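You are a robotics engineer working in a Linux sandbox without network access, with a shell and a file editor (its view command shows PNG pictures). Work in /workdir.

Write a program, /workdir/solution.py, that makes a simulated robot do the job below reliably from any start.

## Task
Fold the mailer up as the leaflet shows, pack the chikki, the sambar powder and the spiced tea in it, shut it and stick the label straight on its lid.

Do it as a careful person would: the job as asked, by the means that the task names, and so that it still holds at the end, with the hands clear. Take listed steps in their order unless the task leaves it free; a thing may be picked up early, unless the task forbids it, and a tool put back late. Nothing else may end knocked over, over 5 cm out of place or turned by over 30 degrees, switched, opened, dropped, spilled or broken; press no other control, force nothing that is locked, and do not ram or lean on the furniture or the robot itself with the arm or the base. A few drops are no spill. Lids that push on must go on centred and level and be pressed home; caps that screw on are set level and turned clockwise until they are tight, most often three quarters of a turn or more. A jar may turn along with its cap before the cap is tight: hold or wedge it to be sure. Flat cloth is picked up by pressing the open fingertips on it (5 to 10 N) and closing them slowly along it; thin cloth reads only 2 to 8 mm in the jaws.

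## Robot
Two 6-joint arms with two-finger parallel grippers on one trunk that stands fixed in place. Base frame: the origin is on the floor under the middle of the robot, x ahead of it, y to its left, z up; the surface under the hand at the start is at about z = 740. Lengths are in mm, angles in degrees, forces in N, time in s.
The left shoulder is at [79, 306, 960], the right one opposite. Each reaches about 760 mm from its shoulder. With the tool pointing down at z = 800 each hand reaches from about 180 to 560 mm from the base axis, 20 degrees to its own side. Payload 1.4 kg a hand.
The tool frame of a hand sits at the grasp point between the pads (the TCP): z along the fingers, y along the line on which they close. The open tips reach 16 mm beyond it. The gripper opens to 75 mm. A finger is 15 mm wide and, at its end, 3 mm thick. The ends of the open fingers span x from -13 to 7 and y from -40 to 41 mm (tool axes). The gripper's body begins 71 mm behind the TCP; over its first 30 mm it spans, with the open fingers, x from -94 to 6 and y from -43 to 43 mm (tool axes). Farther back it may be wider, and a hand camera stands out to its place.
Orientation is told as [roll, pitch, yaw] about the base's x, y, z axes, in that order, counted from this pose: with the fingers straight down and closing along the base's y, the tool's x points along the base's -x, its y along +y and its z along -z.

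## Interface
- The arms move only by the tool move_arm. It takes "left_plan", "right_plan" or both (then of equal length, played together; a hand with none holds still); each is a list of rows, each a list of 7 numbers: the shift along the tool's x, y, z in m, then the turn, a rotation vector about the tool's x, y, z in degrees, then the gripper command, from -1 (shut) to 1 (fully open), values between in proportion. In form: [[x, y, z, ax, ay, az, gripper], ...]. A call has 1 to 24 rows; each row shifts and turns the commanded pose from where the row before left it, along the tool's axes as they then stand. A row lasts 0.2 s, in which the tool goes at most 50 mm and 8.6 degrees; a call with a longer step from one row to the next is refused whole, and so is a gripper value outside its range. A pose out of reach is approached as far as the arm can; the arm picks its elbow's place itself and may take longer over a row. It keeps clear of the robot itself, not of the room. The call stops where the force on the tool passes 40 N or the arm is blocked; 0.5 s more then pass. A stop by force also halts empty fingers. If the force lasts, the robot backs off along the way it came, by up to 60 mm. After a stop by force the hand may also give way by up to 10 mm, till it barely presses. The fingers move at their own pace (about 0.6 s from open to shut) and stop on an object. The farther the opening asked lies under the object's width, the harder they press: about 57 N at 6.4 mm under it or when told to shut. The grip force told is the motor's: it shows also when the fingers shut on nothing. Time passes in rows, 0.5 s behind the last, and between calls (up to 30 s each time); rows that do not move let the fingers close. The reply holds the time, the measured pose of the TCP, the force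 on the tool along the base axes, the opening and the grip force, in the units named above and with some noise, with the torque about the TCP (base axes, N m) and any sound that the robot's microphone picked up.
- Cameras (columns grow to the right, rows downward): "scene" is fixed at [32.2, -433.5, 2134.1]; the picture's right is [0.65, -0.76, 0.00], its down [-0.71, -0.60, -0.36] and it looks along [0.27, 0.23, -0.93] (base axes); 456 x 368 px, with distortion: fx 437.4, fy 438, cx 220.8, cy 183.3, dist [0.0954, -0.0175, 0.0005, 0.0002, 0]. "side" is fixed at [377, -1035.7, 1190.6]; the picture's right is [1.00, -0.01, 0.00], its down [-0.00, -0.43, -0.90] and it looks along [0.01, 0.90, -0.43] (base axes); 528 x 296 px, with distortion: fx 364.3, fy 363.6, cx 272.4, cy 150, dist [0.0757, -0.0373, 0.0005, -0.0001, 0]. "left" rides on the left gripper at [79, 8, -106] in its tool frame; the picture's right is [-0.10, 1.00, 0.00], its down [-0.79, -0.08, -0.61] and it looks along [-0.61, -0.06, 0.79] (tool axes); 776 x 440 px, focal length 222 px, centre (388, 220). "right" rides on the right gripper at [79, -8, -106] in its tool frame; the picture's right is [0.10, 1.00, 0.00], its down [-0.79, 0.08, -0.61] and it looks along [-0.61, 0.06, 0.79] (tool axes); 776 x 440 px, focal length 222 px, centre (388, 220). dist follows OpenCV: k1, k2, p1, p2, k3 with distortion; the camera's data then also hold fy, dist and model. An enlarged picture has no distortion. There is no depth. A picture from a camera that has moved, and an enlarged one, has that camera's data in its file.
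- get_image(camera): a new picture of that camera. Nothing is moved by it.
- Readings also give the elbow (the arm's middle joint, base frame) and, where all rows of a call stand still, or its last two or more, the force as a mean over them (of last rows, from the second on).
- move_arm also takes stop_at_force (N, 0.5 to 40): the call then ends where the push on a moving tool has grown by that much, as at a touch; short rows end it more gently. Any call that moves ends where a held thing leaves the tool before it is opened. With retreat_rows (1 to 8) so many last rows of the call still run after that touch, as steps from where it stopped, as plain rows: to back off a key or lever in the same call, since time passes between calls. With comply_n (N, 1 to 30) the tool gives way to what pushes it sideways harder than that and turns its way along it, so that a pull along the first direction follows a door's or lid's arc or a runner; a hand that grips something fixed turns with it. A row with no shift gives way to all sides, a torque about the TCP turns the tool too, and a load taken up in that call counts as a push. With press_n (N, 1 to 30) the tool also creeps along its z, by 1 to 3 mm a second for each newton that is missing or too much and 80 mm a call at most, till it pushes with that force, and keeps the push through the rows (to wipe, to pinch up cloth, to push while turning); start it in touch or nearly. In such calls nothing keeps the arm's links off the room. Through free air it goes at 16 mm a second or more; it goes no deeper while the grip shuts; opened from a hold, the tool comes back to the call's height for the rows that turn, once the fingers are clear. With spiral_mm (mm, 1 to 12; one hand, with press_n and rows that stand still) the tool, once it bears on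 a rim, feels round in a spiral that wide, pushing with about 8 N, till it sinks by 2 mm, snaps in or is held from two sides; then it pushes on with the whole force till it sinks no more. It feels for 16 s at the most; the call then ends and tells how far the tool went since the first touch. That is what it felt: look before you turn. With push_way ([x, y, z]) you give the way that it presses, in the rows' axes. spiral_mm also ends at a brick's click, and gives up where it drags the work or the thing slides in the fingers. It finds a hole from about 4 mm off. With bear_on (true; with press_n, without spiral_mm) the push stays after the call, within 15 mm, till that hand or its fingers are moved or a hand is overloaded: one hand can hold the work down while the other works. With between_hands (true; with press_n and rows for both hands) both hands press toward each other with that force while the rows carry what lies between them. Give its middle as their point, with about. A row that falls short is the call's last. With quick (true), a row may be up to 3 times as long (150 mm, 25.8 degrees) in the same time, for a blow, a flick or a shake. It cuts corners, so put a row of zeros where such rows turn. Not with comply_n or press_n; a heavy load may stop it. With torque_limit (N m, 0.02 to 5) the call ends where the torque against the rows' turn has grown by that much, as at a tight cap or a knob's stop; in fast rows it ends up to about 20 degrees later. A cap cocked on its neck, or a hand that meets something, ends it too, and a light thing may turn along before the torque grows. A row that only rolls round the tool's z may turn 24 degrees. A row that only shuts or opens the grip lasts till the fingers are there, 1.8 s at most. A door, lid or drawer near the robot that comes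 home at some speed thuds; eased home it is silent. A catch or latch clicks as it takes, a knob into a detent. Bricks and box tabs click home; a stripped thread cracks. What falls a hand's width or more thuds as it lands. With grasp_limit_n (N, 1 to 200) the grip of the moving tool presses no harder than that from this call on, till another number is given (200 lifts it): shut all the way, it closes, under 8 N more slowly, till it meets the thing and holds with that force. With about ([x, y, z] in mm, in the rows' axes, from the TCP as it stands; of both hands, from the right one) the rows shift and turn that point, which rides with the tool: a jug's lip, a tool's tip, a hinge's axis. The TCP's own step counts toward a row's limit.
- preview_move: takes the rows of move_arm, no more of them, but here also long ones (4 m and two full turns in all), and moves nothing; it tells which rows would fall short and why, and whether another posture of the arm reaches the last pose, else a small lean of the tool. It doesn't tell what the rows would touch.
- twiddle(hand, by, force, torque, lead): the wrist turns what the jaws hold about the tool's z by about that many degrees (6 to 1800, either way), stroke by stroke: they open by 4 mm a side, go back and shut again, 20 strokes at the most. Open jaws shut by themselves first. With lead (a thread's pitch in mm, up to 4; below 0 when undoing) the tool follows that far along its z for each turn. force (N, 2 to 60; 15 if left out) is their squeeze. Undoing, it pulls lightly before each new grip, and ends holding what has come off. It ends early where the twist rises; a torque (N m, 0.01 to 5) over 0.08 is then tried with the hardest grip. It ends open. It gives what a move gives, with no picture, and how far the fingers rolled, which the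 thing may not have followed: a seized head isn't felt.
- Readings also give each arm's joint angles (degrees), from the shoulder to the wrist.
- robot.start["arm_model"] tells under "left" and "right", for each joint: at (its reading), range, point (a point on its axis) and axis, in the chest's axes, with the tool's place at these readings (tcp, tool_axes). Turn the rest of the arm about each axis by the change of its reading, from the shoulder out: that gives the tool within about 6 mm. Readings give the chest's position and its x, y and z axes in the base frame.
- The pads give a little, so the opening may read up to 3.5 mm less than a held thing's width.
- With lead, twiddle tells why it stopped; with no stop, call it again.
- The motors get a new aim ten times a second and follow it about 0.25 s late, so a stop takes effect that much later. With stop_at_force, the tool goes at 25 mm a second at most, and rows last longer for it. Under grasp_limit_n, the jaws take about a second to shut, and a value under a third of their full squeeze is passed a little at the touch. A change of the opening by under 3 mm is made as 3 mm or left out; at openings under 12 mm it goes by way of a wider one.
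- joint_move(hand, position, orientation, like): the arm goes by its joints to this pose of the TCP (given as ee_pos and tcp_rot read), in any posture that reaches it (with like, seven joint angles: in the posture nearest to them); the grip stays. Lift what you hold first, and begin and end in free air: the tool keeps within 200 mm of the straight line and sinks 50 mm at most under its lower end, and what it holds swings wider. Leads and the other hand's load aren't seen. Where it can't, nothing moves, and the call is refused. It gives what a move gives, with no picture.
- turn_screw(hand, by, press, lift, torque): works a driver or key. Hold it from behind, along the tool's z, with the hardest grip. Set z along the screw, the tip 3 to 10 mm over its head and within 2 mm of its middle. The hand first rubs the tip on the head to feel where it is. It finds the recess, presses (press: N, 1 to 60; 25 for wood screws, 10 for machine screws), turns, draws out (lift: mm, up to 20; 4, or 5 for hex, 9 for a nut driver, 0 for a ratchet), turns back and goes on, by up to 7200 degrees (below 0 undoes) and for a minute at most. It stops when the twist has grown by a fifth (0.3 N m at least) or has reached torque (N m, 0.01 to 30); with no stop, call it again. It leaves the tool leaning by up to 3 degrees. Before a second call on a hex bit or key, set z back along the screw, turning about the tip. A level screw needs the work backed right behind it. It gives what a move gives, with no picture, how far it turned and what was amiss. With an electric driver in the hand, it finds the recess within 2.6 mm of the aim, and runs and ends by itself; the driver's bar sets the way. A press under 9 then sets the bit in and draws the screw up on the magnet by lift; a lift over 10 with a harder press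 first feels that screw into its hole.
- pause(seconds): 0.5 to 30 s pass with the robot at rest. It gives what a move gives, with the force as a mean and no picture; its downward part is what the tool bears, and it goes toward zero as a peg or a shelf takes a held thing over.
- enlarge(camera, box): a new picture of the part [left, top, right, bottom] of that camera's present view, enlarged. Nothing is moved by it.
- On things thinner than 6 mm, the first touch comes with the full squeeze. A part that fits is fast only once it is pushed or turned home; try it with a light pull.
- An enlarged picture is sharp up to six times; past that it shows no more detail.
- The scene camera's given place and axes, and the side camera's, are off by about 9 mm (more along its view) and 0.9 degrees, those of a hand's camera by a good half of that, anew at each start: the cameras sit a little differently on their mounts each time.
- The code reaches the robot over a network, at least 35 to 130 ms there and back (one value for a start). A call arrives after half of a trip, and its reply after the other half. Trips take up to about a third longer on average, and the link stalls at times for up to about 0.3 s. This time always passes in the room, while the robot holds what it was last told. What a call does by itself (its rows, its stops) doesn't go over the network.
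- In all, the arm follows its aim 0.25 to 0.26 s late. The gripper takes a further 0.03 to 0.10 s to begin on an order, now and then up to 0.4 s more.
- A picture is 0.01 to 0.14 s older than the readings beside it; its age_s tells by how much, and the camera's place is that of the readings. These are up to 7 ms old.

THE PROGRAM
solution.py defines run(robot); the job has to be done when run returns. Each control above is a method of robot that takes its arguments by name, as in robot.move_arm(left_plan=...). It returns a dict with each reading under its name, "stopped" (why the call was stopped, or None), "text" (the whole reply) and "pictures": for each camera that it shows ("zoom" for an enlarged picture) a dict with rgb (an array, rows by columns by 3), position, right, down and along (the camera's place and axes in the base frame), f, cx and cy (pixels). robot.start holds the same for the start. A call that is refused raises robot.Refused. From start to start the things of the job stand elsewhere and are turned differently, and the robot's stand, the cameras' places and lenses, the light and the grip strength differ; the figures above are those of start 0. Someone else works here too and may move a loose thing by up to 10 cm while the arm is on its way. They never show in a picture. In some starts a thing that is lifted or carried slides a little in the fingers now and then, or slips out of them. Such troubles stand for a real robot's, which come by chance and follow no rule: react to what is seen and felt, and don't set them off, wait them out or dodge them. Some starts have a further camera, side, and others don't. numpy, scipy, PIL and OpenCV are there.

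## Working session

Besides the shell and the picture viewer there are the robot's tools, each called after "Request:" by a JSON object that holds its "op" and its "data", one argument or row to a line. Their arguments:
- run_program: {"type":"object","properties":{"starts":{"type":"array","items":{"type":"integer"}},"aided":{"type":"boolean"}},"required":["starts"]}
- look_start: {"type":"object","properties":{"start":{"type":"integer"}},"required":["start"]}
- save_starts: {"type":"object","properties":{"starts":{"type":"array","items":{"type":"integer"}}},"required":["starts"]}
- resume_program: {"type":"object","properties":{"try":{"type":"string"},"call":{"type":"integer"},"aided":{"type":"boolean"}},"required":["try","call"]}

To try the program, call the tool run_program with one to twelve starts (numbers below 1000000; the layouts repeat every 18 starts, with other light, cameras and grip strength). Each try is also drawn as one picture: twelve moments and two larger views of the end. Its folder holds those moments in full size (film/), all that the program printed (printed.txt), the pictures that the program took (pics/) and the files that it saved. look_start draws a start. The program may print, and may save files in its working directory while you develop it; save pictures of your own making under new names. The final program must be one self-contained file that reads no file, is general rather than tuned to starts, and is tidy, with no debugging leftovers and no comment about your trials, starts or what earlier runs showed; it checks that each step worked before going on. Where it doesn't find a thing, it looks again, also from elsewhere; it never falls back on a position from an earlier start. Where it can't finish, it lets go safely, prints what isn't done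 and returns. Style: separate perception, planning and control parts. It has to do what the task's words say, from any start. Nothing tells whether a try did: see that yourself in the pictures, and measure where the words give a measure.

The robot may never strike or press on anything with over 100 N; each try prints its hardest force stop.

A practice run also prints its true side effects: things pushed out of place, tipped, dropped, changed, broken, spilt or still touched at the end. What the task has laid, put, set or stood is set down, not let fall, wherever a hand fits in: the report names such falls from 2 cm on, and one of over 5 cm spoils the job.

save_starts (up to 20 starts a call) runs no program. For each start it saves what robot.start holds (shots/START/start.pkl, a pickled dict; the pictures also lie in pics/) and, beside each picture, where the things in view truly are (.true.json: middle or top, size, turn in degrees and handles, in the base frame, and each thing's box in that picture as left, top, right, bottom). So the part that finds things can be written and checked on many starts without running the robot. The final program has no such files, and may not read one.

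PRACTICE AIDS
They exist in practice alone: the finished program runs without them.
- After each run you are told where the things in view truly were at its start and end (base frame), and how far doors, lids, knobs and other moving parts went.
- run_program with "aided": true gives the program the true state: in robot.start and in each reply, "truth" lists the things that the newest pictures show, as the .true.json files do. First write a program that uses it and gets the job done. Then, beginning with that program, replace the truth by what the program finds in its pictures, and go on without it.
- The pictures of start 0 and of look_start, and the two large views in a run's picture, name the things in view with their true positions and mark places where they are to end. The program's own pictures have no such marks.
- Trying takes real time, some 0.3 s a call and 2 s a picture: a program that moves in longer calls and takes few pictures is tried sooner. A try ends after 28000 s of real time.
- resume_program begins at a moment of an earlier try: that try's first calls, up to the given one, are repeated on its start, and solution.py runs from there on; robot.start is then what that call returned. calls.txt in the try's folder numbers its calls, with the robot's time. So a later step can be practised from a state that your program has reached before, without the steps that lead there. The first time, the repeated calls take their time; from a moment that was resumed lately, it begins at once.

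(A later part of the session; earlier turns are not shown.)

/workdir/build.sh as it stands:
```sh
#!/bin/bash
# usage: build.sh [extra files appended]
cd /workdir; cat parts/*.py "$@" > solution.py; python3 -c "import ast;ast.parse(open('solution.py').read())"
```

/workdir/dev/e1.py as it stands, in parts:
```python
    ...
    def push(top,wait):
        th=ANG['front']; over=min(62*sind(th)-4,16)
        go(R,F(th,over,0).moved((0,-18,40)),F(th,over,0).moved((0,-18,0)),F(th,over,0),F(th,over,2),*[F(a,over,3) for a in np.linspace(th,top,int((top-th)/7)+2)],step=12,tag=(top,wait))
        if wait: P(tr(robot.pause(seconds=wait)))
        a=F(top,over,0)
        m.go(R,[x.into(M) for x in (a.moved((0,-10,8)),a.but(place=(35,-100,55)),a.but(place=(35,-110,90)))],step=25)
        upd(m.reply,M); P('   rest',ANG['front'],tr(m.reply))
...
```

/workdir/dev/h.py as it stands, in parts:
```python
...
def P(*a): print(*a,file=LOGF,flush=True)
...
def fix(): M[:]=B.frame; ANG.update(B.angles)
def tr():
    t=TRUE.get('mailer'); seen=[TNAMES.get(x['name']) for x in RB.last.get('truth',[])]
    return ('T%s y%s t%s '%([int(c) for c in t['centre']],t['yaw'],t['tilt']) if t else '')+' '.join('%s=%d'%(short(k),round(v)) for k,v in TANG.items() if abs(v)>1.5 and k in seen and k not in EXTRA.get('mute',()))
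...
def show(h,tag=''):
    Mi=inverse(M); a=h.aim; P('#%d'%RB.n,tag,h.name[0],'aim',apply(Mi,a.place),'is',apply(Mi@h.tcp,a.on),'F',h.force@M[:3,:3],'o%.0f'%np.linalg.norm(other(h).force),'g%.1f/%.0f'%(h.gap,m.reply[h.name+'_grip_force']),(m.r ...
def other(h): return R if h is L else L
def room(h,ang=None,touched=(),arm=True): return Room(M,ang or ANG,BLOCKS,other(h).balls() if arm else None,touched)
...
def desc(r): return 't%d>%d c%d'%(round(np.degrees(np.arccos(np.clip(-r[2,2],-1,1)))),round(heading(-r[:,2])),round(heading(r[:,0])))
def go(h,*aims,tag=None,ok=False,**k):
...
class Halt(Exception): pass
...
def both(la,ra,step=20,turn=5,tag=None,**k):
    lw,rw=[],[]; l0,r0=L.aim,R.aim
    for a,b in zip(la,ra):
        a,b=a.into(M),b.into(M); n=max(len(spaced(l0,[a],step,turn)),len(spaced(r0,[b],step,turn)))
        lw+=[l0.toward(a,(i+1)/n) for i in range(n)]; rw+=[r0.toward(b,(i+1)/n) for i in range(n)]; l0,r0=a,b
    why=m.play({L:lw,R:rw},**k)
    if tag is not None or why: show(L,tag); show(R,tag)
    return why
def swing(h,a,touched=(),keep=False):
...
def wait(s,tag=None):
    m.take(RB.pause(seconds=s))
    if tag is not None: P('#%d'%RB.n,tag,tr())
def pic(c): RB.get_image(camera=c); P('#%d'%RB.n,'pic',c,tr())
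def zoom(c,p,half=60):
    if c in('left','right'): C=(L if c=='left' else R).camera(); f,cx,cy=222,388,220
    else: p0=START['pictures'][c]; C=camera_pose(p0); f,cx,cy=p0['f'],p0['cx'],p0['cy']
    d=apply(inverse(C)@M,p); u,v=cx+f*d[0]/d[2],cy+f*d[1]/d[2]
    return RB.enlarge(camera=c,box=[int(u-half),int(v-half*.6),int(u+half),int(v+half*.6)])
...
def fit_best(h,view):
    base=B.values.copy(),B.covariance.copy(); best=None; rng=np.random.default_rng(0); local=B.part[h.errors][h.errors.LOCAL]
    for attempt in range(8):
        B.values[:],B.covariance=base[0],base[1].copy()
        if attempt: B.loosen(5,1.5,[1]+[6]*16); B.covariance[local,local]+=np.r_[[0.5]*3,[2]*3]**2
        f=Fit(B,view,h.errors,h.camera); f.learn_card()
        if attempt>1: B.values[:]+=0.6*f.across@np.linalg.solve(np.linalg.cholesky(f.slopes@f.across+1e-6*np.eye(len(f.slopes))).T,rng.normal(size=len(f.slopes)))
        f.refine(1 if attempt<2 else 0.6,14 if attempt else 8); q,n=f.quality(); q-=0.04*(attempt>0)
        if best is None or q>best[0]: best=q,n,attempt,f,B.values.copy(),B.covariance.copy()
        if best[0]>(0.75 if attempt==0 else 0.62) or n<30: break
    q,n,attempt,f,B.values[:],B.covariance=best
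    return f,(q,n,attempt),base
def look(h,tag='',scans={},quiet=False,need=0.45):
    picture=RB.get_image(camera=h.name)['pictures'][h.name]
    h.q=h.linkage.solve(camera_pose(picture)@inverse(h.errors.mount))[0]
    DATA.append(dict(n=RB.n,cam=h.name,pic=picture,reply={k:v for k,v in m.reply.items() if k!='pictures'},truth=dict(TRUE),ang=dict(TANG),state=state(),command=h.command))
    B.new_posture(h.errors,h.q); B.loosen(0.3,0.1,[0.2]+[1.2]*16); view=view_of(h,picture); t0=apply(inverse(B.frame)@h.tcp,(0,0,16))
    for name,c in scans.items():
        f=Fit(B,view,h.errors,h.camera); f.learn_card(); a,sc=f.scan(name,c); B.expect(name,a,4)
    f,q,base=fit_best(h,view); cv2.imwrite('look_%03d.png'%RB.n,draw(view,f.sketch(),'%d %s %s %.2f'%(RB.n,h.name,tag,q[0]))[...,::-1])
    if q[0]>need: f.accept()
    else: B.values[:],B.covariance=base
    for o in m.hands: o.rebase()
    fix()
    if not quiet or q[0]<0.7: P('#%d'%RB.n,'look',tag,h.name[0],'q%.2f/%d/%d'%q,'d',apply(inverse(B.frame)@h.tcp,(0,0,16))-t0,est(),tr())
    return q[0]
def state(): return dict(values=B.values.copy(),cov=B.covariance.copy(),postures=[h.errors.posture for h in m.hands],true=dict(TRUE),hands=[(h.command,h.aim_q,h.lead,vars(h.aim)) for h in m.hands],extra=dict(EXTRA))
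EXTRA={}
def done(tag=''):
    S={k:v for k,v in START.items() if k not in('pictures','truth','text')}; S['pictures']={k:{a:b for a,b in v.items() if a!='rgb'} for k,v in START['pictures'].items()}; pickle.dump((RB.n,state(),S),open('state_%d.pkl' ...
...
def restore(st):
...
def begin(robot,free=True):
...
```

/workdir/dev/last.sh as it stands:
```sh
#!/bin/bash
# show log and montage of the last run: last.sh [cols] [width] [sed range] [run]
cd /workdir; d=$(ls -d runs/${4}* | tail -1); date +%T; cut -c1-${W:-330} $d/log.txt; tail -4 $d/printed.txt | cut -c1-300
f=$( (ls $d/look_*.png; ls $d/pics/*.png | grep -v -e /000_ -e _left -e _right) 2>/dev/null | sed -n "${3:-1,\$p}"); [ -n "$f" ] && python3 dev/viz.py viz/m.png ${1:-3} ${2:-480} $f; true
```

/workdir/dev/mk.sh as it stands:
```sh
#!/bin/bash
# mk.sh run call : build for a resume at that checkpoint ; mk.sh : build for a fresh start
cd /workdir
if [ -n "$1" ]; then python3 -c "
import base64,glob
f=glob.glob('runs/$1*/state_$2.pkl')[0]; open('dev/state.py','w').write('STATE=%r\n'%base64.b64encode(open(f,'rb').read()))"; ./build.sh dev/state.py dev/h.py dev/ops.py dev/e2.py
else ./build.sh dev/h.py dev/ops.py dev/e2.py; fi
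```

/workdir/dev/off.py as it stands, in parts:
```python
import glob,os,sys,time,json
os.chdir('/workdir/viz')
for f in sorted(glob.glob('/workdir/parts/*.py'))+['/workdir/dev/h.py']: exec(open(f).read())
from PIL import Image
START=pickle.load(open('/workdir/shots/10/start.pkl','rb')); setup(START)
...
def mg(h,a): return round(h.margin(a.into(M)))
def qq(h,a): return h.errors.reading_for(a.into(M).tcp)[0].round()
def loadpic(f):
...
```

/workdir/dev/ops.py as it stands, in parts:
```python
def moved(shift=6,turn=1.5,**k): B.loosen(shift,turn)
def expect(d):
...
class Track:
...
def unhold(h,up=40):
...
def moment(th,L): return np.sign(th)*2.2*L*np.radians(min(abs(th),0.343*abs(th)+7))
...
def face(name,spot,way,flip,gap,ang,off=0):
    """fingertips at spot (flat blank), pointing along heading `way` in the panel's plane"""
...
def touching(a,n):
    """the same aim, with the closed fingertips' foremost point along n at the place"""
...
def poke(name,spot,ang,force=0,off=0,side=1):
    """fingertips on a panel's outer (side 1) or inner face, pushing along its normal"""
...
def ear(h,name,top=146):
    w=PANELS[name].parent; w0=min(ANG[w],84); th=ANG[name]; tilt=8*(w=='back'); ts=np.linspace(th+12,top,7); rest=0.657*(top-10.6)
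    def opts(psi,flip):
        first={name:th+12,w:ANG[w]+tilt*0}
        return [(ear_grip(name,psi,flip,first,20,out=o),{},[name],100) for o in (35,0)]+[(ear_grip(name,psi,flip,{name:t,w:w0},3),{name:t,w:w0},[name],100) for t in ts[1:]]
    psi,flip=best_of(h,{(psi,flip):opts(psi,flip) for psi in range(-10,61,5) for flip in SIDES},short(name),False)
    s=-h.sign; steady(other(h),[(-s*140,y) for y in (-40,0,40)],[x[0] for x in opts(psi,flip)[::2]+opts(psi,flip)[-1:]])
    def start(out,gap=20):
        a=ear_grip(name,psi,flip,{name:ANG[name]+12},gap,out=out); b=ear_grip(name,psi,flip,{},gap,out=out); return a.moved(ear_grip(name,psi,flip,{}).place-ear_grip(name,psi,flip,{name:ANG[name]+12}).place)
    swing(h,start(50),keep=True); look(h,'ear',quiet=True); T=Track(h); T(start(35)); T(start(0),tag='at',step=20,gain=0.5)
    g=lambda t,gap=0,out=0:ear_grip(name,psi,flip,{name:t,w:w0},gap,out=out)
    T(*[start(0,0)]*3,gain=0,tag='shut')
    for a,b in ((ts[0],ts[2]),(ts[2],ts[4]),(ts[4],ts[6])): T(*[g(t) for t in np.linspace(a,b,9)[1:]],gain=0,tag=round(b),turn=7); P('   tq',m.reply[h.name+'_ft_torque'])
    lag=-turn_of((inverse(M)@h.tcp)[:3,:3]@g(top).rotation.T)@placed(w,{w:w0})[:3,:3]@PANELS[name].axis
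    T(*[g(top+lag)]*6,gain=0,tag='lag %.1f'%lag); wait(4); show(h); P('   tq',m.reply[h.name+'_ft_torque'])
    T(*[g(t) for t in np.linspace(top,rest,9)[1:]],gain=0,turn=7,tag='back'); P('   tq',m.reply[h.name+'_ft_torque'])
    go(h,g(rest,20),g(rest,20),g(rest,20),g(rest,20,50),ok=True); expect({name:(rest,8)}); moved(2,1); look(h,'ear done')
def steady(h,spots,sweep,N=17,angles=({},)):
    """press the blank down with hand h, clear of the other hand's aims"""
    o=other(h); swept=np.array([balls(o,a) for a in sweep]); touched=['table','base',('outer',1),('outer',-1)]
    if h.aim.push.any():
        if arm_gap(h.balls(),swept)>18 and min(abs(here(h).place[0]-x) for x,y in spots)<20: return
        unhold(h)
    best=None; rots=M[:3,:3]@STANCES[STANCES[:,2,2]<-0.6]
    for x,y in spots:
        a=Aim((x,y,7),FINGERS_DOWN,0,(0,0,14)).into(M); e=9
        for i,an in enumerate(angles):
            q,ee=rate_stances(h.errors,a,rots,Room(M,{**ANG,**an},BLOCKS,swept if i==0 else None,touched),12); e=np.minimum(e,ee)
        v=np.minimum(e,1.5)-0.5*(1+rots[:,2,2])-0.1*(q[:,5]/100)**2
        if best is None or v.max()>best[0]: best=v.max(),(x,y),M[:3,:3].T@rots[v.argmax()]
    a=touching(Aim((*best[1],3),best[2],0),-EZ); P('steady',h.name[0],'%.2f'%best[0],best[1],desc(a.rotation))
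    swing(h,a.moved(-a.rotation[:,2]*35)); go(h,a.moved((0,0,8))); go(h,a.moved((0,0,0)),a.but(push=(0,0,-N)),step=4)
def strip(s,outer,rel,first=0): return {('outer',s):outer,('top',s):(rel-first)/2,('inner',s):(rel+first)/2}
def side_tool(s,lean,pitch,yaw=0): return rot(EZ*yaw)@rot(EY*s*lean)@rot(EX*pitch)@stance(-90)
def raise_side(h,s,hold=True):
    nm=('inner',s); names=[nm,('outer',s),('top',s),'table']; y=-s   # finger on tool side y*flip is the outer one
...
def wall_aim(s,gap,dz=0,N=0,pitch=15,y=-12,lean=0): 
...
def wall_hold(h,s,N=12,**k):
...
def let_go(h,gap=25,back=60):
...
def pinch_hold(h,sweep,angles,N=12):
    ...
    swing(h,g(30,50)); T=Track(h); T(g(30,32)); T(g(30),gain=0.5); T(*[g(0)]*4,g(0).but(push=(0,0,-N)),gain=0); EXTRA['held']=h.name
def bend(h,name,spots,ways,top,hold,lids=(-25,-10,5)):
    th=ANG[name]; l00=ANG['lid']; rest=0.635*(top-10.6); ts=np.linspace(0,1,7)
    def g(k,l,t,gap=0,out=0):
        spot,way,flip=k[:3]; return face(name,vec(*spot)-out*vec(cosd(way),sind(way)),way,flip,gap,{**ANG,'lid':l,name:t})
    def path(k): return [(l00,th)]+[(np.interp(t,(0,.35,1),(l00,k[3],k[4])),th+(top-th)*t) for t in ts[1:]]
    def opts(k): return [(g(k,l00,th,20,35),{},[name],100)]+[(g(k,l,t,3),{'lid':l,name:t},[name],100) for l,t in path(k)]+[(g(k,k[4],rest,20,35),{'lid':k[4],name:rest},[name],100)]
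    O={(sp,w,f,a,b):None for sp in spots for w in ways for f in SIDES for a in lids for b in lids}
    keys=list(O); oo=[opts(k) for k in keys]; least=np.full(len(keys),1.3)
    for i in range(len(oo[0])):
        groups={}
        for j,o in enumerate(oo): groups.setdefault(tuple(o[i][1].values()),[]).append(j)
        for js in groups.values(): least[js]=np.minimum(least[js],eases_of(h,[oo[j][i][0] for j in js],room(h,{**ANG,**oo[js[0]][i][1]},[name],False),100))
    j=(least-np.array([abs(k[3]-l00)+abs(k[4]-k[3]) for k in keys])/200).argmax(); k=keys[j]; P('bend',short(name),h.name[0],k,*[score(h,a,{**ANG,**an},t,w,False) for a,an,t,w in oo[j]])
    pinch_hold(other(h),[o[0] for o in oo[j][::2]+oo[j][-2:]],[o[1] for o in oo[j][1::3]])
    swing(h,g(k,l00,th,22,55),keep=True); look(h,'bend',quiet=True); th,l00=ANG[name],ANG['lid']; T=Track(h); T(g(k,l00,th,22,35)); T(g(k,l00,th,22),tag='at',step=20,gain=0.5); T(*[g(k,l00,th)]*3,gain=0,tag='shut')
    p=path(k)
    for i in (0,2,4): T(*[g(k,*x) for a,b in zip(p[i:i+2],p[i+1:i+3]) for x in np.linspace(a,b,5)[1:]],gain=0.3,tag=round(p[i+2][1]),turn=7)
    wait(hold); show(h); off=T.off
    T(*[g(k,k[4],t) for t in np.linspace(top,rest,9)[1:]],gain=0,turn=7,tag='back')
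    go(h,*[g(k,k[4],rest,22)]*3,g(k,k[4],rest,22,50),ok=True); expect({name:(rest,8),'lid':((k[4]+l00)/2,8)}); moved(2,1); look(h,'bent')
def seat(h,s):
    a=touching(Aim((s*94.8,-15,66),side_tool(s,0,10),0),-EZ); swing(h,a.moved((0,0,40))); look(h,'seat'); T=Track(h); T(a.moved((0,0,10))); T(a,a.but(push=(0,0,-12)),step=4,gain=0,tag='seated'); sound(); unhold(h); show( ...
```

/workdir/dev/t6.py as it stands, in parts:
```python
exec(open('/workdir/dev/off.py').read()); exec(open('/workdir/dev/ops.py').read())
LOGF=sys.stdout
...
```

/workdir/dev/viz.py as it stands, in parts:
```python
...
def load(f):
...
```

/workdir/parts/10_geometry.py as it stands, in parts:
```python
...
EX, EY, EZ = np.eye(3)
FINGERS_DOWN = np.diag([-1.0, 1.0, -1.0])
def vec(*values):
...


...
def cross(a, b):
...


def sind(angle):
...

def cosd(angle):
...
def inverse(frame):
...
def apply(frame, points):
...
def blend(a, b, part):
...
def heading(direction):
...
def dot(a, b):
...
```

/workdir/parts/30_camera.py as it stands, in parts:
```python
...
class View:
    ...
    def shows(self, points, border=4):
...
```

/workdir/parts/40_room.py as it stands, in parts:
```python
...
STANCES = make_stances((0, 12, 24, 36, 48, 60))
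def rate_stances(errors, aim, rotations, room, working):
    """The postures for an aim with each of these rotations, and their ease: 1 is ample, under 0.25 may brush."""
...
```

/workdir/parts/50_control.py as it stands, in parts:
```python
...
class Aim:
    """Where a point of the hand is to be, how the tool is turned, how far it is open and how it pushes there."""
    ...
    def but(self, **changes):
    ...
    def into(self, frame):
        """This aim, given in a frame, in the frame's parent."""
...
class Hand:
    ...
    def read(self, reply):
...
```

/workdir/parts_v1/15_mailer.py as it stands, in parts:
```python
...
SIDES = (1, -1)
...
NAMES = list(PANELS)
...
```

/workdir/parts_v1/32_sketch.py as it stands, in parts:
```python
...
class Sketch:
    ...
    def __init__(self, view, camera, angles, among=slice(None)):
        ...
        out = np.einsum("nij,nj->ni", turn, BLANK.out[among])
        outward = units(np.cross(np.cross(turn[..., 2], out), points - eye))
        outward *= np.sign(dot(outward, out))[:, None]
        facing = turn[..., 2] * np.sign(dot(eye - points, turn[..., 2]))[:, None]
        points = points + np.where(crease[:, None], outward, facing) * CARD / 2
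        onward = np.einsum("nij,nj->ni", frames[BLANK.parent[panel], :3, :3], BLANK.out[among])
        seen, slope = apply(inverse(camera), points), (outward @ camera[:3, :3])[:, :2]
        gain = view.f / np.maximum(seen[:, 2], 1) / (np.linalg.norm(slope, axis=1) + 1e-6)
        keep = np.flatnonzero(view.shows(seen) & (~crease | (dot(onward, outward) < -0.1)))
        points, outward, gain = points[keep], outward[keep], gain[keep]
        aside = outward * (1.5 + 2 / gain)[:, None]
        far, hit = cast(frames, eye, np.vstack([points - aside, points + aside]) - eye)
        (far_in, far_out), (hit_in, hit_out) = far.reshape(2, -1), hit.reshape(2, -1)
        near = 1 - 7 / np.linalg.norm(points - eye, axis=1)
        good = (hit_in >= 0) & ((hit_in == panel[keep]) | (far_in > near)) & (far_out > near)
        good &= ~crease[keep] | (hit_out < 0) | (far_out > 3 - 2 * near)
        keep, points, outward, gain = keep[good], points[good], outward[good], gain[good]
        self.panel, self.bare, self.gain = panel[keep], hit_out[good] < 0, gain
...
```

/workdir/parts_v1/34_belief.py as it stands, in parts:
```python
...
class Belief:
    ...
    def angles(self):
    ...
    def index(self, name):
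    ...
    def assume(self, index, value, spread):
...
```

```bash
cd /workdir; python3 - <<'E'
s=open('/workdir/dev/ops.py').read()
s=s.replace("def steady(h,spots,sweep,N=17,angles=({},)):","def steady(h,spots,sweep,N=17,angles=({},),z=3,touched=['table','base',('outer',1),('outer',-1)]):").replace("for a in sweep]); touched=['table','base',('outer',1),('outer',-1)]","for a in sweep])")
s=s.replace("a=Aim((x,y,7),FINGERS_DOWN,0,(0,0,14))","a=Aim((x,y,z+4),FINGERS_DOWN,0,(0,0,14))").replace("Aim((*best[1],3),best[2],0)","Aim((*best[1],z),best[2],0)")
s=s.replace("swing(h,a.moved(-a.rotation[:,2]*35)); go(h,a.moved((0,0,8))); go(h,a.moved((0,0,0)),a.but(push=(0,0,-N)),step=4)\ndef strip","swing(h,a.moved(-a.rotation[:,2]*35))\n    if z>10: look(h,'steady',quiet=True)\n    T=Track(h); T(a.moved((0,0,8))); T(a,a.but(push=(0,0,-N)),step=4,gain=0,tag='steady' if z>10 else None)\ndef strip")
s=s.replace("    pinch_hold(other(h),[o[0] for o in oo[j][::2]+oo[j][-2:]],[o[1] for o in oo[j][1::3]])","    if least[j]<0.1: raise Halt('no grip')\n    top_hold(other(h),[o[0] for o in oo[j][::2]+oo[j][-2:]],[o[1] for o in oo[j][1::3]])")
s=s.replace("gain=0.3,tag=round(p[i+2][1]),turn=7)\n    wait(hold); show(h); off=T.off","gain=0.3,turn=7)\n    wait(hold); show(h)").replace("gain=0,turn=7,tag='back')\n    go(h,*[g(k,k[4]","gain=0,turn=7)\n    go(h,*[g(k,k[4]").replace("T(g(k,l00,th,22),tag='at',step=20,gain=0.5); T(*[g(k,l00,th)]*3,gain=0,tag='shut')","T(g(k,l00,th,22),step=20,gain=0.5); T(*[g(k,l00,th)]*3,gain=0)\n    if h.gap<1: raise Halt('missed')")
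s+='''
def walls(s): return ['front',('outer',s),('top',s),('inner',s),('front ear',s),('back ear',s)]
def top_hold(h,sweep,angles,N=14):
    s=-h.sign; steady(h,[(s*94.8,y) for y in (-40,-15)],sweep,N,angles,66,walls(s))
def tracks(Ts,ways,gain=0.5,tag=None,**k):
    why=both(*[[a.moved(T.off) for a in w] for T,w in zip(Ts,ways)],**k)
    for T,w in zip(Ts,ways): T.e=apply(inverse(M)@T.h.tcp,w[-1].on)-w[-1].place; T.off=(T.off-gain*T.e).clip(-30,30)
    if tag is not None: P('#%d'%RB.n,tag,*[x for T in Ts for x in (T.h.name[0],'e',T.e,'F',T.h.force@M[:3,:3])],tr())
    if why: raise Halt(why)
def wings_in(end=53):
    l0=ANG['lid']; rest={s:ANG['wing',s] for s in SIDES}; l1=max(l0,0)
    def pk(s,l,w,off=0):
        nm=('wing',s); f=2.2*106*np.radians(max(w-rest[s],0))/38
        return (nm,(s*125,200),{'lid':l,nm:w},f,off)
    steps=lambda s:[pk(s,l0,rest[s],15),pk(s,l1,94),pk(s,25,94),pk(s,end,92)]
    rots={}
    for h in m.hands:
        s=-h.sign; e=9
        for p in steps(s):
            a,n=poke(*p); q,ee=rate_stances(h.errors,a.moved(-n*4).into(M),M[:3,:3]@STANCES,room(h,{**ANG,**p[2]},[p[0]],False),12); e=np.minimum(e,ee)
        v=np.minimum(e,1.2)-0.7*(1-STANCES[:,0,2]*-s)-0.1*(q[:,5]/100)**2; rots[h]=STANCES[v.argmax()]; P('wings in',h.name[0],'%.2f'%e[v.argmax()],desc(rots[h]))
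    def aim(h,*p,drag=0):
        a,n=poke(*pk(-h.sign,*p)); a=touching(a.but(rotation=rots[h]),n); arm=a.place-vec(a.place[0],59,64.5)
        return a.but(push=a.push+cross(EX,arm)/(arm@arm)*drag/2)
    for h in m.hands:
        if h.aim.push.any(): unhold(h)
    for h in m.hands: swing(h,aim(h,l0,rest[-h.sign],25),keep=True); look(h,'wing',quiet=True)
    l0=ANG['lid']; rest={s:ANG['wing',s] for s in SIDES}; Ts=[Track(h) for h in m.hands]
    tracks(Ts,[[aim(h,l0,rest[-h.sign],8)] for h in m.hands],0.8)
    tracks(Ts,[[aim(h,l0+(l1-l0)*t,rest[-h.sign]+(95-rest[-h.sign])*t) for t in np.linspace(0,1,5)] for h in m.hands],0.7,'pressed',step=6)
    for a,b in ((l1,15),(15,35),(35,end)):
        tracks(Ts,[[aim(h,l,95 if l<40 else 92,drag=moment(l,174)+20) for l in np.linspace(a,b,5)[1:]] for h in m.hands],0.6,b,step=6)
    wait(3); zoom('side',(0,0,90),70)
    both(*[[aim(h,end,88).but(push=(0,0,0)).moved(T.off*0),aim(h,end,88,40).but(push=(0,0,0)).moved((0,0,20))] for h,T in zip(m.hands,Ts)])
    expect({'lid':(end-6,8),('wing',1):(88,1),('wing',-1):(88,1)}); moved(4,1.5); look(R,'wings in')
'''
open('/workdir/dev/ops.py','w').write(s)
s=open('/workdir/dev/h.py').read()
s=s.replace("    return q[0]\ndef state","    if q[0]<=need and q[1]>60: raise Halt('lost')\n    return q[0]\ndef state")
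open('/workdir/dev/h.py','w').write(s)
E
cat > dev/e2.py <<'E'
def main(robot):
    begin(robot); EXTRA['mute']=[(k,s) for k in('front ear','back ear','outer','top','inner') for s in SIDES]
    expect({(k,s):(v,1) for k,v in(('front ear',90),('back ear',90),('outer',90),('top',81),('inner',98)) for s in SIDES})
    bend(R,('wing',1),[(122,197)],range(-150,-89,10),108,3)
    unhold(L)
    bend(L,('wing',-1),[(-122,197)],range(-90,-29,10),108,3)
    bend(L,'flap',[(-x,272) for x in (0,30,55)],range(-90,-39,10),108,3); pic('side'); done()
    wings_in(); pic('side'); done()
E
dev/mk.sh 055 315
```

```text
(no output)
```

Request:
{"op": "resume_program", "data": {
  "try": "055_start10",
  "call": 315,
  "aided": true
}}

```text
start 10: the program ran to its end; ended at 533 s after 0 calls; force stops 0; side effects: none; picture: runs/056_start10/film.png
truly, at the start (base frame, mm): mailer middle [391.0, -20.0, 741.0], turned -73.0 degrees; chikki middle [373.0, -516.0, 749.0], turned -139.0 degrees; mailer inside top [395.0, -19.0, 743.0], turned -73.0 degrees; sambar powder middle [370.0, 331.0, 751.0], turned 179.0 degrees; spiced tea middle [294.0, -304.0, 751.0], turned -154.0 degrees; label middle [545.0, -311.0, 815.0], turned -74.0 degrees; mailer right front ear middle [341.0, -162.0, 741.0], turned to -0.0 degrees (shut 90.0, open 0.0); mailer right wall top middle [439.0, -178.0, 741.0], turned to 0.0 degrees (shut 90.0, open 0.0); mailer right inner wall middle [449.0, -210.0, 741.0], turned to 0.0 degrees (shut 90.0, open 0.0); mailer right outer wall middle [429.0, -144.0, 741.0], turned to -0.0 degrees (shut 90.0, open 0.0); mailer left inner wall middle [333.0, 170.0, 741.0], turned to 0.0 degrees (shut 90.0, open 0.0); mailer front wall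 middle [304.0, -46.0, 741.0], turned to 0.0 degrees (shut 90.0, open 0.0); mailer left wall top middle [343.0, 138.0, 741.0], turned to 0.0 degrees (shut 90.0, open 0.0); mailer right back ear middle [511.0, -110.0, 741.0], turned to 0.0 degrees (shut 90.0, open 0.0); label feeder middle [581.0, -300.0, 777.0], turned -74.0 degrees; mailer left outer wall middle [353.0, 104.0, 741.0], turned to -0.0 degrees (shut 90.0, open 0.0)
truly, at the end (base frame, mm): mailer middle [375.0, 27.0, 741.0], turned -87.0 degrees; chikki middle [373.0, -516.0, 749.0], turned -139.0 degrees; mailer inside top [379.0, 27.0, 743.0], turned -87.0 degrees; sambar powder middle [370.0, 331.0, 751.0], turned 179.0 degrees; spiced tea middle [294.0, -304.0, 751.0], turned -154.0 degrees; label middle [545.0, -311.0, 815.0], turned -74.0 degrees; mailer left lid wing middle [450.0, 140.0, 859.0], turned to 15.2 degrees (shut 90.0, open 0.0); mailer right wall top middle [379.0, -68.0, 805.0], turned to 80.0 degrees (shut 90.0, open 0.0); mailer left wall top middle [371.0, 122.0, 805.0], turned to 80.7 degrees (shut 90.0, open 0.0); mailer right lid wing middle [466.0, -80.0, 856.0], turned to -0.5 degrees (shut 90.0, open 0.0); mailer right outer wall middle [380.0, -72.0, 773.0], turned to 89.6 degrees (shut 90.0, open 0.0); mailer left outer wall middle [371.0, 125.0, 773.0], turned to 89.6 degrees (shut 90.0, open 0.0); mailer right inner wall middle [379.0, -65.0, 775.0], turned to 99.2 degrees (shut 90.0, open 0.0); mailer left inner wall middle [371.0, 118.0, 775.0], turned to 98.6 degrees (shut 90.0, open 0.0); mailer lid middle [460.0, 31.0, 856.0], turned to -26.0 degrees (shut 90.0, open 0.0); label feeder middle [581.0, -300.0, 777.0], turned -74.0 degrees
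truly, parts that move: mailer right front ear turns from 90 (shut) to 0 (open) degrees: -0 at the start, -0 to 89.5 on the way, 89.5 at the end; mailer right wall top turns from 90 (shut) to 0 (open) degrees: 0 at the start, 0 to 80 on the way, 80 at the end; mailer right inner wall turns from 90 (shut) to 0 (open) degrees: 0 at the start, 0 to 99.2 on the way, 99.2 at the end; mailer right outer wall turns from 90 (shut) to 0 (open) degrees: -0 at the start, -0 to 89.6 on the way, 89.6 at the end; mailer left inner wall turns from 90 (shut) to 0 (open) degrees: 0 at the start, 0 to 104.1 on the way, 98.6 at the end; mailer front wall turns from 90 (shut) to 0 (open) degrees: 0 at the start, 0 to 89.2 on the way, 89.2 at the end; mailer left wall top turns from 90 (shut) to 0 (open) degrees: 0 at the start, 0 to 80.7 on the way, 80.7 at the end; mailer right back ear turns from 90 (shut) to 0 (open) degrees: 0 at the start, 0 to 0 on the way, 0 at the end
```

```bash
cd /workdir; W=220 dev/last.sh 3 480 '3,$p'
```

```text
12:20:48
bend w+ r ((122, 197), -150, 1, -25, -25) -1.61reach -0.31reach 2.26reach 3.17flap 3.25flap 2.49front 1.43front 1.45front 3.09fe+
HALT no grip
```

```bash
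cd /workdir; cat >> dev/ops.py <<'E'
def drag_box(h,goal):
    s=-h.sign; wall_hold(h,s,1); a=wall_aim(s,0,0,1); G=inverse(M)@goal; T=Track(h)
    T(*[a.into(blend(np.eye(4),G,t)) for t in np.linspace(0,1,5)[1:]],step=15); T(a.into(G),tag='dragged'); let_go(h,30)
    B.assume([0,1,3],[*goal[:2,3],heading(goal[:,0])],[6,6,2]); fix(); look(h,'dragged')
E
sed -i "s/^    bend(R,('wing',1).*/    drag_box(R,pose((345,0,B.values[2]),rot(EZ*-90))); done(); bend(R,('wing',1),[(122,197)],range(-170,-89,10),108,3)/; s/range(-90,-29,10),108/range(-90,-9,10),108/" dev/e2.py; dev/mk.sh 055 315
```

```text
(no output)
```

Request:
{"op": "resume_program", "data": {
  "try": "055_start10",
  "call": 315,
  "aided": true
}}

```text
start 10: the program ran to its end; ended at 545 s after 8 calls; force stops 0; side effects: none; picture: runs/057_start10/film.png
truly, at the start (base frame, mm): mailer middle [391.0, -20.0, 741.0], turned -73.0 degrees; chikki middle [373.0, -516.0, 749.0], turned -139.0 degrees; mailer inside top [395.0, -19.0, 743.0], turned -73.0 degrees; sambar powder middle [370.0, 331.0, 751.0], turned 179.0 degrees; spiced tea middle [294.0, -304.0, 751.0], turned -154.0 degrees; label middle [545.0, -311.0, 815.0], turned -74.0 degrees; mailer right front ear middle [341.0, -162.0, 741.0], turned to -0.0 degrees (shut 90.0, open 0.0); mailer right wall top middle [439.0, -178.0, 741.0], turned to 0.0 degrees (shut 90.0, open 0.0); mailer right inner wall middle [449.0, -210.0, 741.0], turned to 0.0 degrees (shut 90.0, open 0.0); mailer right outer wall middle [429.0, -144.0, 741.0], turned to -0.0 degrees (shut 90.0, open 0.0); mailer left inner wall middle [333.0, 170.0, 741.0], turned to 0.0 degrees (shut 90.0, open 0.0); mailer front wall middle [304.0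, -46.0, 741.0], turned to 0.0 degrees (shut 90.0, open 0.0); mailer left wall top middle [343.0, 138.0, 741.0], turned to 0.0 degrees (shut 90.0, open 0.0); mailer right back ear middle [511.0, -110.0, 741.0], turned to 0.0 degrees (shut 90.0, open 0.0); label feeder middle [581.0, -300.0, 777.0], turned -74.0 degrees; mailer left outer wall middle [353.0, 104.0, 741.0], turned to -0.0 degrees (shut 90.0, open 0.0)
truly, at the end (base frame, mm): mailer middle [350.0, 3.0, 741.0], turned -90.0 degrees; chikki middle [373.0, -516.0, 749.0], turned -139.0 degrees; mailer inside top [354.0, 3.0, 743.0], turned -90.0 degrees; sambar powder middle [370.0, 331.0, 751.0], turned 179.0 degrees; spiced tea middle [294.0, -304.0, 751.0], turned -154.0 degrees; label middle [545.0, -311.0, 815.0], turned -74.0 degrees; mailer right wall top middle [351.0, -93.0, 805.0], turned to 79.4 degrees (shut 90.0, open 0.0); mailer right front ear middle [318.0, -93.0, 772.0], turned to 89.5 degrees (shut 90.0, open 0.0); mailer right inner wall middle [351.0, -89.0, 775.0], turned to 99.8 degrees (shut 90.0, open 0.0); mailer right outer wall middle [351.0, -96.0, 773.0], turned to 89.6 degrees (shut 90.0, open 0.0); mailer right lid wing middle [436.0, -107.0, 857.0], turned to -0.5 degrees (shut 90.0, open 0.0); mailer front wall middle [291.0, 2.0, 773.0], turned to 89.3 degrees (shut 90.0, open 0.0); mailer lid middle [435.0, 3.0, 856.0], turned to -25.9 degrees (shut 90.0, open 0.0); mailer back wall middle [409.0, 3.0, 773.0], turned to 89.5 degrees (shut 90.0, open 0.0); mailer left lid wing middle [429.0, 113.0, 859.0], turned to 15.2 degrees (shut 90.0, open 0.0); mailer left wall top middle [350.0, 98.0, 805.0], turned to 80.7 degrees (shut 90.0, open 0.0)
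truly, parts that move: mailer right front ear turns from 90 (shut) to 0 (open) degrees: -0 at the start, -0 to 89.5 on the way, 89.5 at the end; mailer right wall top turns from 90 (shut) to 0 (open) degrees: 0 at the start, 0 to 80 on the way, 79.4 at the end; mailer right inner wall turns from 90 (shut) to 0 (open) degrees: 0 at the start, 0 to 100.8 on the way, 99.8 at the end; mailer right outer wall turns from 90 (shut) to 0 (open) degrees: -0 at the start, -0 to 89.7 on the way, 89.6 at the end; mailer left inner wall turns from 90 (shut) to 0 (open) degrees: 0 at the start, 0 to 98.6 on the way, 98.6 at the end; mailer front wall turns from 90 (shut) to 0 (open) degrees: 0 at the start, 0 to 89.3 on the way, 89.3 at the end; mailer left wall top turns from 90 (shut) to 0 (open) degrees: 0 at the start, 0 to 80.7 on the way, 80.7 at the end; mailer right back ear turns from 90 (shut) to 0 (open) degrees: 0 at the start, 0 to 0 on the way, 0 at the end
```

```bash
cd /workdir; W=220 dev/last.sh 3 480 '3,$p'
```

```text
12:22:24
#319 wall held r err [-0.7  0.1  0.1] rot [-0.5 -0.2 -0.1] off [0.3 2.1 1.8] F [-0.7 -0.6  0.2] g8.8 T[377, 27, 742] y-87.0 t0 w-=15 lid=-26 front=89 back=90
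#321 dragged r err [-0.2  1.   1.2] rot [0.6 0.2 0.1] off [-0.2 -2.2 -2. ] F [-0.3  2.6  1.3] g8.8 T[350, 3, 743] y-90.0 t1 w-=15 lid=-26 front=89 back=90
#323 look dragged r q0.70/236/0 d [-0.9 -4.   0.3] E[347.8  -0.1 738.3 -89.7] front=90 back=92 lid=-29 flap=-20 w-=13 T[350, 3, 741] y-90.0 t0 w-=15 lid=-26 front=89 back=90
== #323  E[347.8  -0.1 738.3 -89.7] front=90 back=92 lid=-29 flap=-20 w-=13
bend w+ r ((122, 197), -160, 1, -25, -25) -0.47reach 0.59reach 1.71reach 3.03reach 2.82reach 2.33fe+ 1.64front 1.25front 2.64reach
HALT no grip
```

```bash
cd /workdir; cat > dev/t6.py <<'E'
exec(open('/workdir/dev/off.py').read()); exec(open('/workdir/dev/ops.py').read())
LOGF=sys.stdout
n,st,_=pickle.load(open('/workdir/runs/057_start10/state_323.pkl','rb')); restore(st); BLOCKS[:]=[]
for h in (R,L):
 s=-h.sign; nm=('wing',s)
 for lid in (-29,-10):
  for spot in ((122,197),(120,175)):
    print(h.name[0],lid,spot,*['%d:%d/%d'%(psi,*[mg(h,face(nm,vec(s*spot[0],spot[1])-o*vec(cosd(-90-s*psi),sind(-90-s*psi)),-90-s*psi,s,3,{**ANG,'lid':lid})) for o in (0,35)]) for psi in range(20,100,10)])
 print(qq(h,face(nm,vec(s*122,197),-90-s*70,s,3,ANG)),qq(h,face(nm,vec(s*122,197),-90-s*50,s,3,ANG)))
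E
time python3 dev/t6.py
```

```text
r -29 (122, 197) 20:-26/-29 30:-13/-29 40:-5/-18 50:1/-11 60:6/-7 70:9/-6 80:6/-14 90:-130/-136
r -29 (120, 175) 20:-12/-28 30:-4/-17 40:2/-9 50:7/-3 60:12/0 70:15/0 80:6/-8 90:-133/-140
r -10 (122, 197) 20:20/12 30:25/17 40:29/21 50:33/23 60:26/24 70:16/17 80:6/-1 90:-144/-145
r -10 (120, 175) 20:25/17 30:30/22 40:34/26 50:36/28 60:26/26 70:16/17 80:6/0 90:-147/-148
[  3.  53.  72.  80.  73. -87.] [  9.  55.  58.  88.  55. -81.]
l -29 (122, 197) 20:-11/-27 30:2/-9 40:13/4 50:25/15 60:33/26 70:25/25 80:18/16 90:15/10
l -29 (120, 175) 20:-3/-15 30:9/-1 40:19/10 50:30/21 60:33/32 70:26/25 80:19/17 90:15/10
l -10 (122, 197) 20:26/18 30:35/27 40:44/36 50:45/44 60:36/34 70:27/25 80:19/15 90:11/9
l -10 (120, 175) 20:30/23 30:40/32 40:49/41 50:45/44 60:36/34 70:27/25 80:19/15 90:5/9
[ -4.  32. 103.  34. -63.  41.] [-10.  40.  80.  64. -47.  51.]
real	0m0.628s
user	0m0.513s
sys	0m0.121s
```

```bash
cd /workdir; python3 - <<'E'
s=open('/workdir/dev/ops.py').read()
s=s.replace("return [(g(k,l00,th,20,35),{},[name],100)]","return [(g(k,l00,th,20,42),{},[name],100)]").replace("swing(h,g(k,l00,th,22,55),keep=True)","swing(h,g(k,l00,th,22,42),keep=True)")
open('/workdir/dev/ops.py','w').write(s)
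E
cat > dev/e2.py <<'E'
def main(robot):
    begin(robot)
    bend(L,('wing',-1),[(-122,197),(-120,180)],range(-90,-9,10),108,3,(-5,5)); unhold(R)
    bend(R,('wing',1),[(122,197),(120,180)],range(-170,-89,10),108,3,(-15,-5,5)); done()
    bend(R,'flap',[(x,272) for x in (0,30,55)],range(-140,-89,10),108,3); pic('side'); done()
    wings_in(); pic('side'); done()
E
dev/mk.sh 057 323
```

```text
(no output)
```

Request:
{"op": "resume_program", "data": {
  "try": "057_start10",
  "call": 323,
  "aided": true
}}

```text
start 10: the program ran to its end; ended at 561 s after 9 calls; force stops 0; side effects: parcel right roll is still touched; picture: runs/058_start10/film.png
truly, at the start (base frame, mm): mailer middle [391.0, -20.0, 741.0], turned -73.0 degrees; chikki middle [373.0, -516.0, 749.0], turned -139.0 degrees; mailer inside top [395.0, -19.0, 743.0], turned -73.0 degrees; sambar powder middle [370.0, 331.0, 751.0], turned 179.0 degrees; spiced tea middle [294.0, -304.0, 751.0], turned -154.0 degrees; label middle [545.0, -311.0, 815.0], turned -74.0 degrees; mailer right front ear middle [341.0, -162.0, 741.0], turned to -0.0 degrees (shut 90.0, open 0.0); mailer right wall top middle [439.0, -178.0, 741.0], turned to 0.0 degrees (shut 90.0, open 0.0); mailer right inner wall middle [449.0, -210.0, 741.0], turned to 0.0 degrees (shut 90.0, open 0.0); mailer right outer wall middle [429.0, -144.0, 741.0], turned to -0.0 degrees (shut 90.0, open 0.0); mailer left inner wall middle [333.0, 170.0, 741.0], turned to 0.0 degrees (shut 90.0, open 0.0); mailer front wall middle [304.0, -46.0, 741.0], turned to 0.0 degrees (shut 90.0, open 0.0); mailer left wall top middle [343.0, 138.0, 741.0], turned to 0.0 degrees (shut 90.0, open 0.0); mailer right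 back ear middle [511.0, -110.0, 741.0], turned to 0.0 degrees (shut 90.0, open 0.0); label feeder middle [581.0, -300.0, 777.0], turned -74.0 degrees; mailer left outer wall middle [353.0, 104.0, 741.0], turned to -0.0 degrees (shut 90.0, open 0.0)
truly, at the end (base frame, mm): mailer middle [350.0, 3.0, 741.0], turned -90.0 degrees; chikki middle [373.0, -516.0, 749.0], turned -139.0 degrees; mailer inside top [354.0, 3.0, 743.0], turned -90.0 degrees; sambar powder middle [370.0, 331.0, 751.0], turned 179.0 degrees; spiced tea middle [294.0, -304.0, 751.0], turned -154.0 degrees; label middle [545.0, -311.0, 815.0], turned -74.0 degrees; mailer left lid wing middle [430.0, 113.0, 859.0], turned to 14.7 degrees (shut 90.0, open 0.0); mailer right wall top middle [351.0, -93.0, 805.0], turned to 79.4 degrees (shut 90.0, open 0.0); mailer right front ear middle [318.0, -93.0, 772.0], turned to 89.5 degrees (shut 90.0, open 0.0); mailer right inner wall middle [351.0, -89.0, 775.0], turned to 99.8 degrees (shut 90.0, open 0.0); mailer right outer wall middle [351.0, -96.0, 773.0], turned to 89.7 degrees (shut 90.0, open 0.0); mailer right back ear middle [384.0, -92.0, 772.0], turned to 89.5 degrees (shut 90.0, open 0.0); mailer front wall middle [291.0, 2.0, 773.0], turned to 89.4 degrees (shut 90.0, open 0.0); mailer left wall top middle [350.0, 98.0, 805.0], turned to 80.7 degrees (shut 90.0, open 0.0); mailer right lid wing middle [436.0, -107.0, 856.0], turned to -0.5 degrees (shut 90.0, open 0.0); mailer lid middle [435.0, 3.0, 856.0], turned to -26.3 degrees (shut 90.0, open 0.0)
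truly, parts that move: mailer right front ear turns from 90 (shut) to 0 (open) degrees: -0 at the start, -0 to 89.5 on the way, 89.5 at the end; mailer right wall top turns from 90 (shut) to 0 (open) degrees: 0 at the start, 0 to 80 on the way, 79.4 at the end; mailer right inner wall turns from 90 (shut) to 0 (open) degrees: 0 at the start, 0 to 100.8 on the way, 99.8 at the end; mailer right outer wall turns from 90 (shut) to 0 (open) degrees: -0 at the start, -0 to 89.7 on the way, 89.7 at the end; mailer left inner wall turns from 90 (shut) to 0 (open) degrees: 0 at the start, 0 to 98.6 on the way, 98.6 at the end; mailer front wall turns from 90 (shut) to 0 (open) degrees: 0 at the start, 0 to 89.4 on the way, 89.4 at the end; mailer left wall top turns from 90 (shut) to 0 (open) degrees: 0 at the start, 0 to 80.7 on the way, 80.7 at the end; mailer right back ear turns from 90 (shut) to 0 (open) degrees: 0 at the start, 0 to 89.5 on the way, 89.5 at the end
```

```bash
cd /workdir; W=220 dev/last.sh 3 480 '3,$p'
```

```text
12:24:59
bend w- l ((-122, 197), -30, -1, -5, -5) 1.67reach 2.38reach 3.10flap 2.08reach 1.83reach 1.74front 1.68front 1.66front 1.62reach
steady r 1.43 (94.8, -40) t24>-25 c-31
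#325 look steady r q0.69/230/1 d [-0.6 -3.   1.2] E[349.8  -1.2 738.2 -89.6] front=91 back=92 lid=-29 flap=-20 w+=-3 w-=13 T[350, 3, 741] y-90.0 t0 front=89 lid=-26 back=90 w-=15
#327 steady r err [ 2.4 -3.2 -1. ] rot [-0.3 -0.9 -0.1] off [-0.7  0.7  2.2] F [ 3.1 -3.6 14.8] g0.0 T[350, 3, 741] y-90.0 t0 front=89 lid=-26 back=90 w-=15
#329 look bend l q0.49/206/3 d [-0.1 -2.4 -1. ] E[351.1  -1.1 738.2 -89.8] front=87 back=89 lid=-20 flap=-20 w+=-2 w-=29 T[350, 3, 741] y-90.0 t0 front=89 back=90 w-=15
HALT missed
```

View /workdir/runs/058_start10/look_329.png

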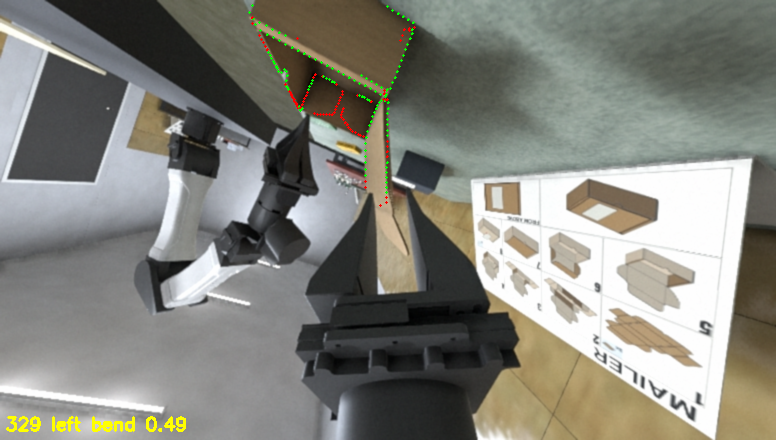

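```bash
cd /workdir; python3 - <<'E'
s=open('/workdir/dev/ops.py').read()
a=s.index('def bend'); b=s.index('def seat'); t=s[a:b].replace(',22,',',34,').replace(',22)',',34)').replace(',20,',',34,')
open('/workdir/dev/ops.py','w').write(s[:a]+t+s[b:])
s=open('/workdir/dev/h.py').read()
s=s.replace("q-=0.04*(attempt>0)","q-=0.12*(attempt>0)").replace("if best[0]>(0.75 if attempt==0 else 0.62) or n<30: break","if best[0]>(0.68 if attempt==0 else 0.55) or n<30: break").replace("need=0.45","need=0.38")
open('/workdir/dev/h.py','w').write(s)
s=open('/workdir/parts/32_sketch.py').read()
s=s.replace("""        keep = np.flatnonzero(view.shows(seen) & (~crease | (dot(onward, outward) < -0.1)))
""","""        covered = [NAMES.index((ear, s)) for s in SIDES for ear in ("front ear", "back ear")
                   if angles["top", s] + angles["inner", s] > 160]
        keep = np.flatnonzero(view.shows(seen) & (~crease | (dot(onward, outward) < -0.1)) & ~np.isin(panel, covered))
""")
open('/workdir/parts/32_sketch.py','w').write(s)
E
dev/mk.sh 057 323
```

```text
(no output)
```

Request:
{"op": "resume_program", "data": {
  "try": "057_start10",
  "call": 323,
  "aided": true
}}

```text
start 10: the program ran to its end; ended at 611 s after 34 calls; force stops 0; side effects: parcel left roll is still touched; picture: runs/059_start10/film.png
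truly, at the start (base frame, mm): mailer middle [391.0, -20.0, 741.0], turned -73.0 degrees; chikki middle [373.0, -516.0, 749.0], turned -139.0 degrees; mailer inside top [395.0, -19.0, 743.0], turned -73.0 degrees; sambar powder middle [370.0, 331.0, 751.0], turned 179.0 degrees; spiced tea middle [294.0, -304.0, 751.0], turned -154.0 degrees; label middle [545.0, -311.0, 815.0], turned -74.0 degrees; mailer right front ear middle [341.0, -162.0, 741.0], turned to -0.0 degrees (shut 90.0, open 0.0); mailer right wall top middle [439.0, -178.0, 741.0], turned to 0.0 degrees (shut 90.0, open 0.0); mailer right inner wall middle [449.0, -210.0, 741.0], turned to 0.0 degrees (shut 90.0, open 0.0); mailer right outer wall middle [429.0, -144.0, 741.0], turned to -0.0 degrees (shut 90.0, open 0.0); mailer left inner wall middle [333.0, 170.0, 741.0], turned to 0.0 degrees (shut 90.0, open 0.0); mailer front wall middle [304.0, -46.0, 741.0], turned to 0.0 degrees (shut 90.0, open 0.0); mailer left wall top middle [343.0, 138.0, 741.0], turned to 0.0 degrees (shut 90.0, open 0.0); mailer right back ear middle [511.0, -110.0, 741.0], turned to 0.0 degrees (shut 90.0, open 0.0); label feeder middle [581.0, -300.0, 777.0], turned -74.0 degrees; mailer left outer wall middle [353.0, 104.0, 741.0], turned to -0.0 degrees (shut 90.0, open 0.0)
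truly, at the end (base frame, mm): mailer middle [350.0, 2.0, 741.0], turned -90.0 degrees; chikki middle [373.0, -516.0, 749.0], turned -139.0 degrees; mailer inside top [354.0, 2.0, 743.0], turned -90.0 degrees; sambar powder middle [370.0, 331.0, 751.0], turned 179.0 degrees; spiced tea middle [294.0, -304.0, 751.0], turned -154.0 degrees; label middle [545.0, -311.0, 815.0], turned -74.0 degrees; mailer left wall top middle [350.0, 97.0, 805.0], turned to 80.8 degrees (shut 90.0, open 0.0); mailer left inner wall middle [350.0, 93.0, 774.0], turned to 98.5 degrees (shut 90.0, open 0.0); mailer left outer wall middle [350.0, 101.0, 773.0], turned to 90.3 degrees (shut 90.0, open 0.0); mailer right lid wing middle [405.0, -96.0, 866.0], turned to 60.0 degrees (shut 90.0, open 0.0); mailer left lid wing middle [404.0, 101.0, 866.0], turned to 60.1 degrees (shut 90.0, open 0.0); mailer front wall middle [291.0, 2.0, 773.0], turned to 89.5 degrees (shut 90.0, open 0.0); mailer right wall top middle [351.0, -93.0, 805.0], turned to 79.5 degrees (shut 90.0, open 0.0); mailer right outer wall middle [351.0, -96.0, 773.0], turned to 89.6 degrees (shut 90.0, open 0.0); mailer right inner wall middle [351.0, -89.0, 775.0], turned to 99.7 degrees (shut 90.0, open 0.0); mailer right back ear middle [383.0, -93.0, 771.0], turned to 89.5 degrees (shut 90.0, open 0.0)
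truly, parts that move: mailer right front ear turns from 90 (shut) to 0 (open) degrees: -0 at the start, -0 to 89.6 on the way, 89.5 at the end; mailer right wall top turns from 90 (shut) to 0 (open) degrees: 0 at the start, 0 to 79.5 on the way, 79.5 at the end; mailer right inner wall turns from 90 (shut) to 0 (open) degrees: 0 at the start, 0 to 99.8 on the way, 99.7 at the end; mailer right outer wall turns from 90 (shut) to 0 (open) degrees: -0 at the start, -0 to 89.8 on the way, 89.6 at the end; mailer left inner wall turns from 90 (shut) to 0 (open) degrees: 0 at the start, 0 to 98.6 on the way, 98.5 at the end; mailer front wall turns from 90 (shut) to 0 (open) degrees: 0 at the start, 0 to 89.5 on the way, 89.5 at the end; mailer left wall top turns from 90 (shut) to 0 (open) degrees: 0 at the start, 0 to 80.8 on the way, 80.8 at the end; mailer right back ear turns from 90 (shut) to 0 (open) degrees: 0 at the start, 0 to 89.6 on the way, 89.5 at the end
```

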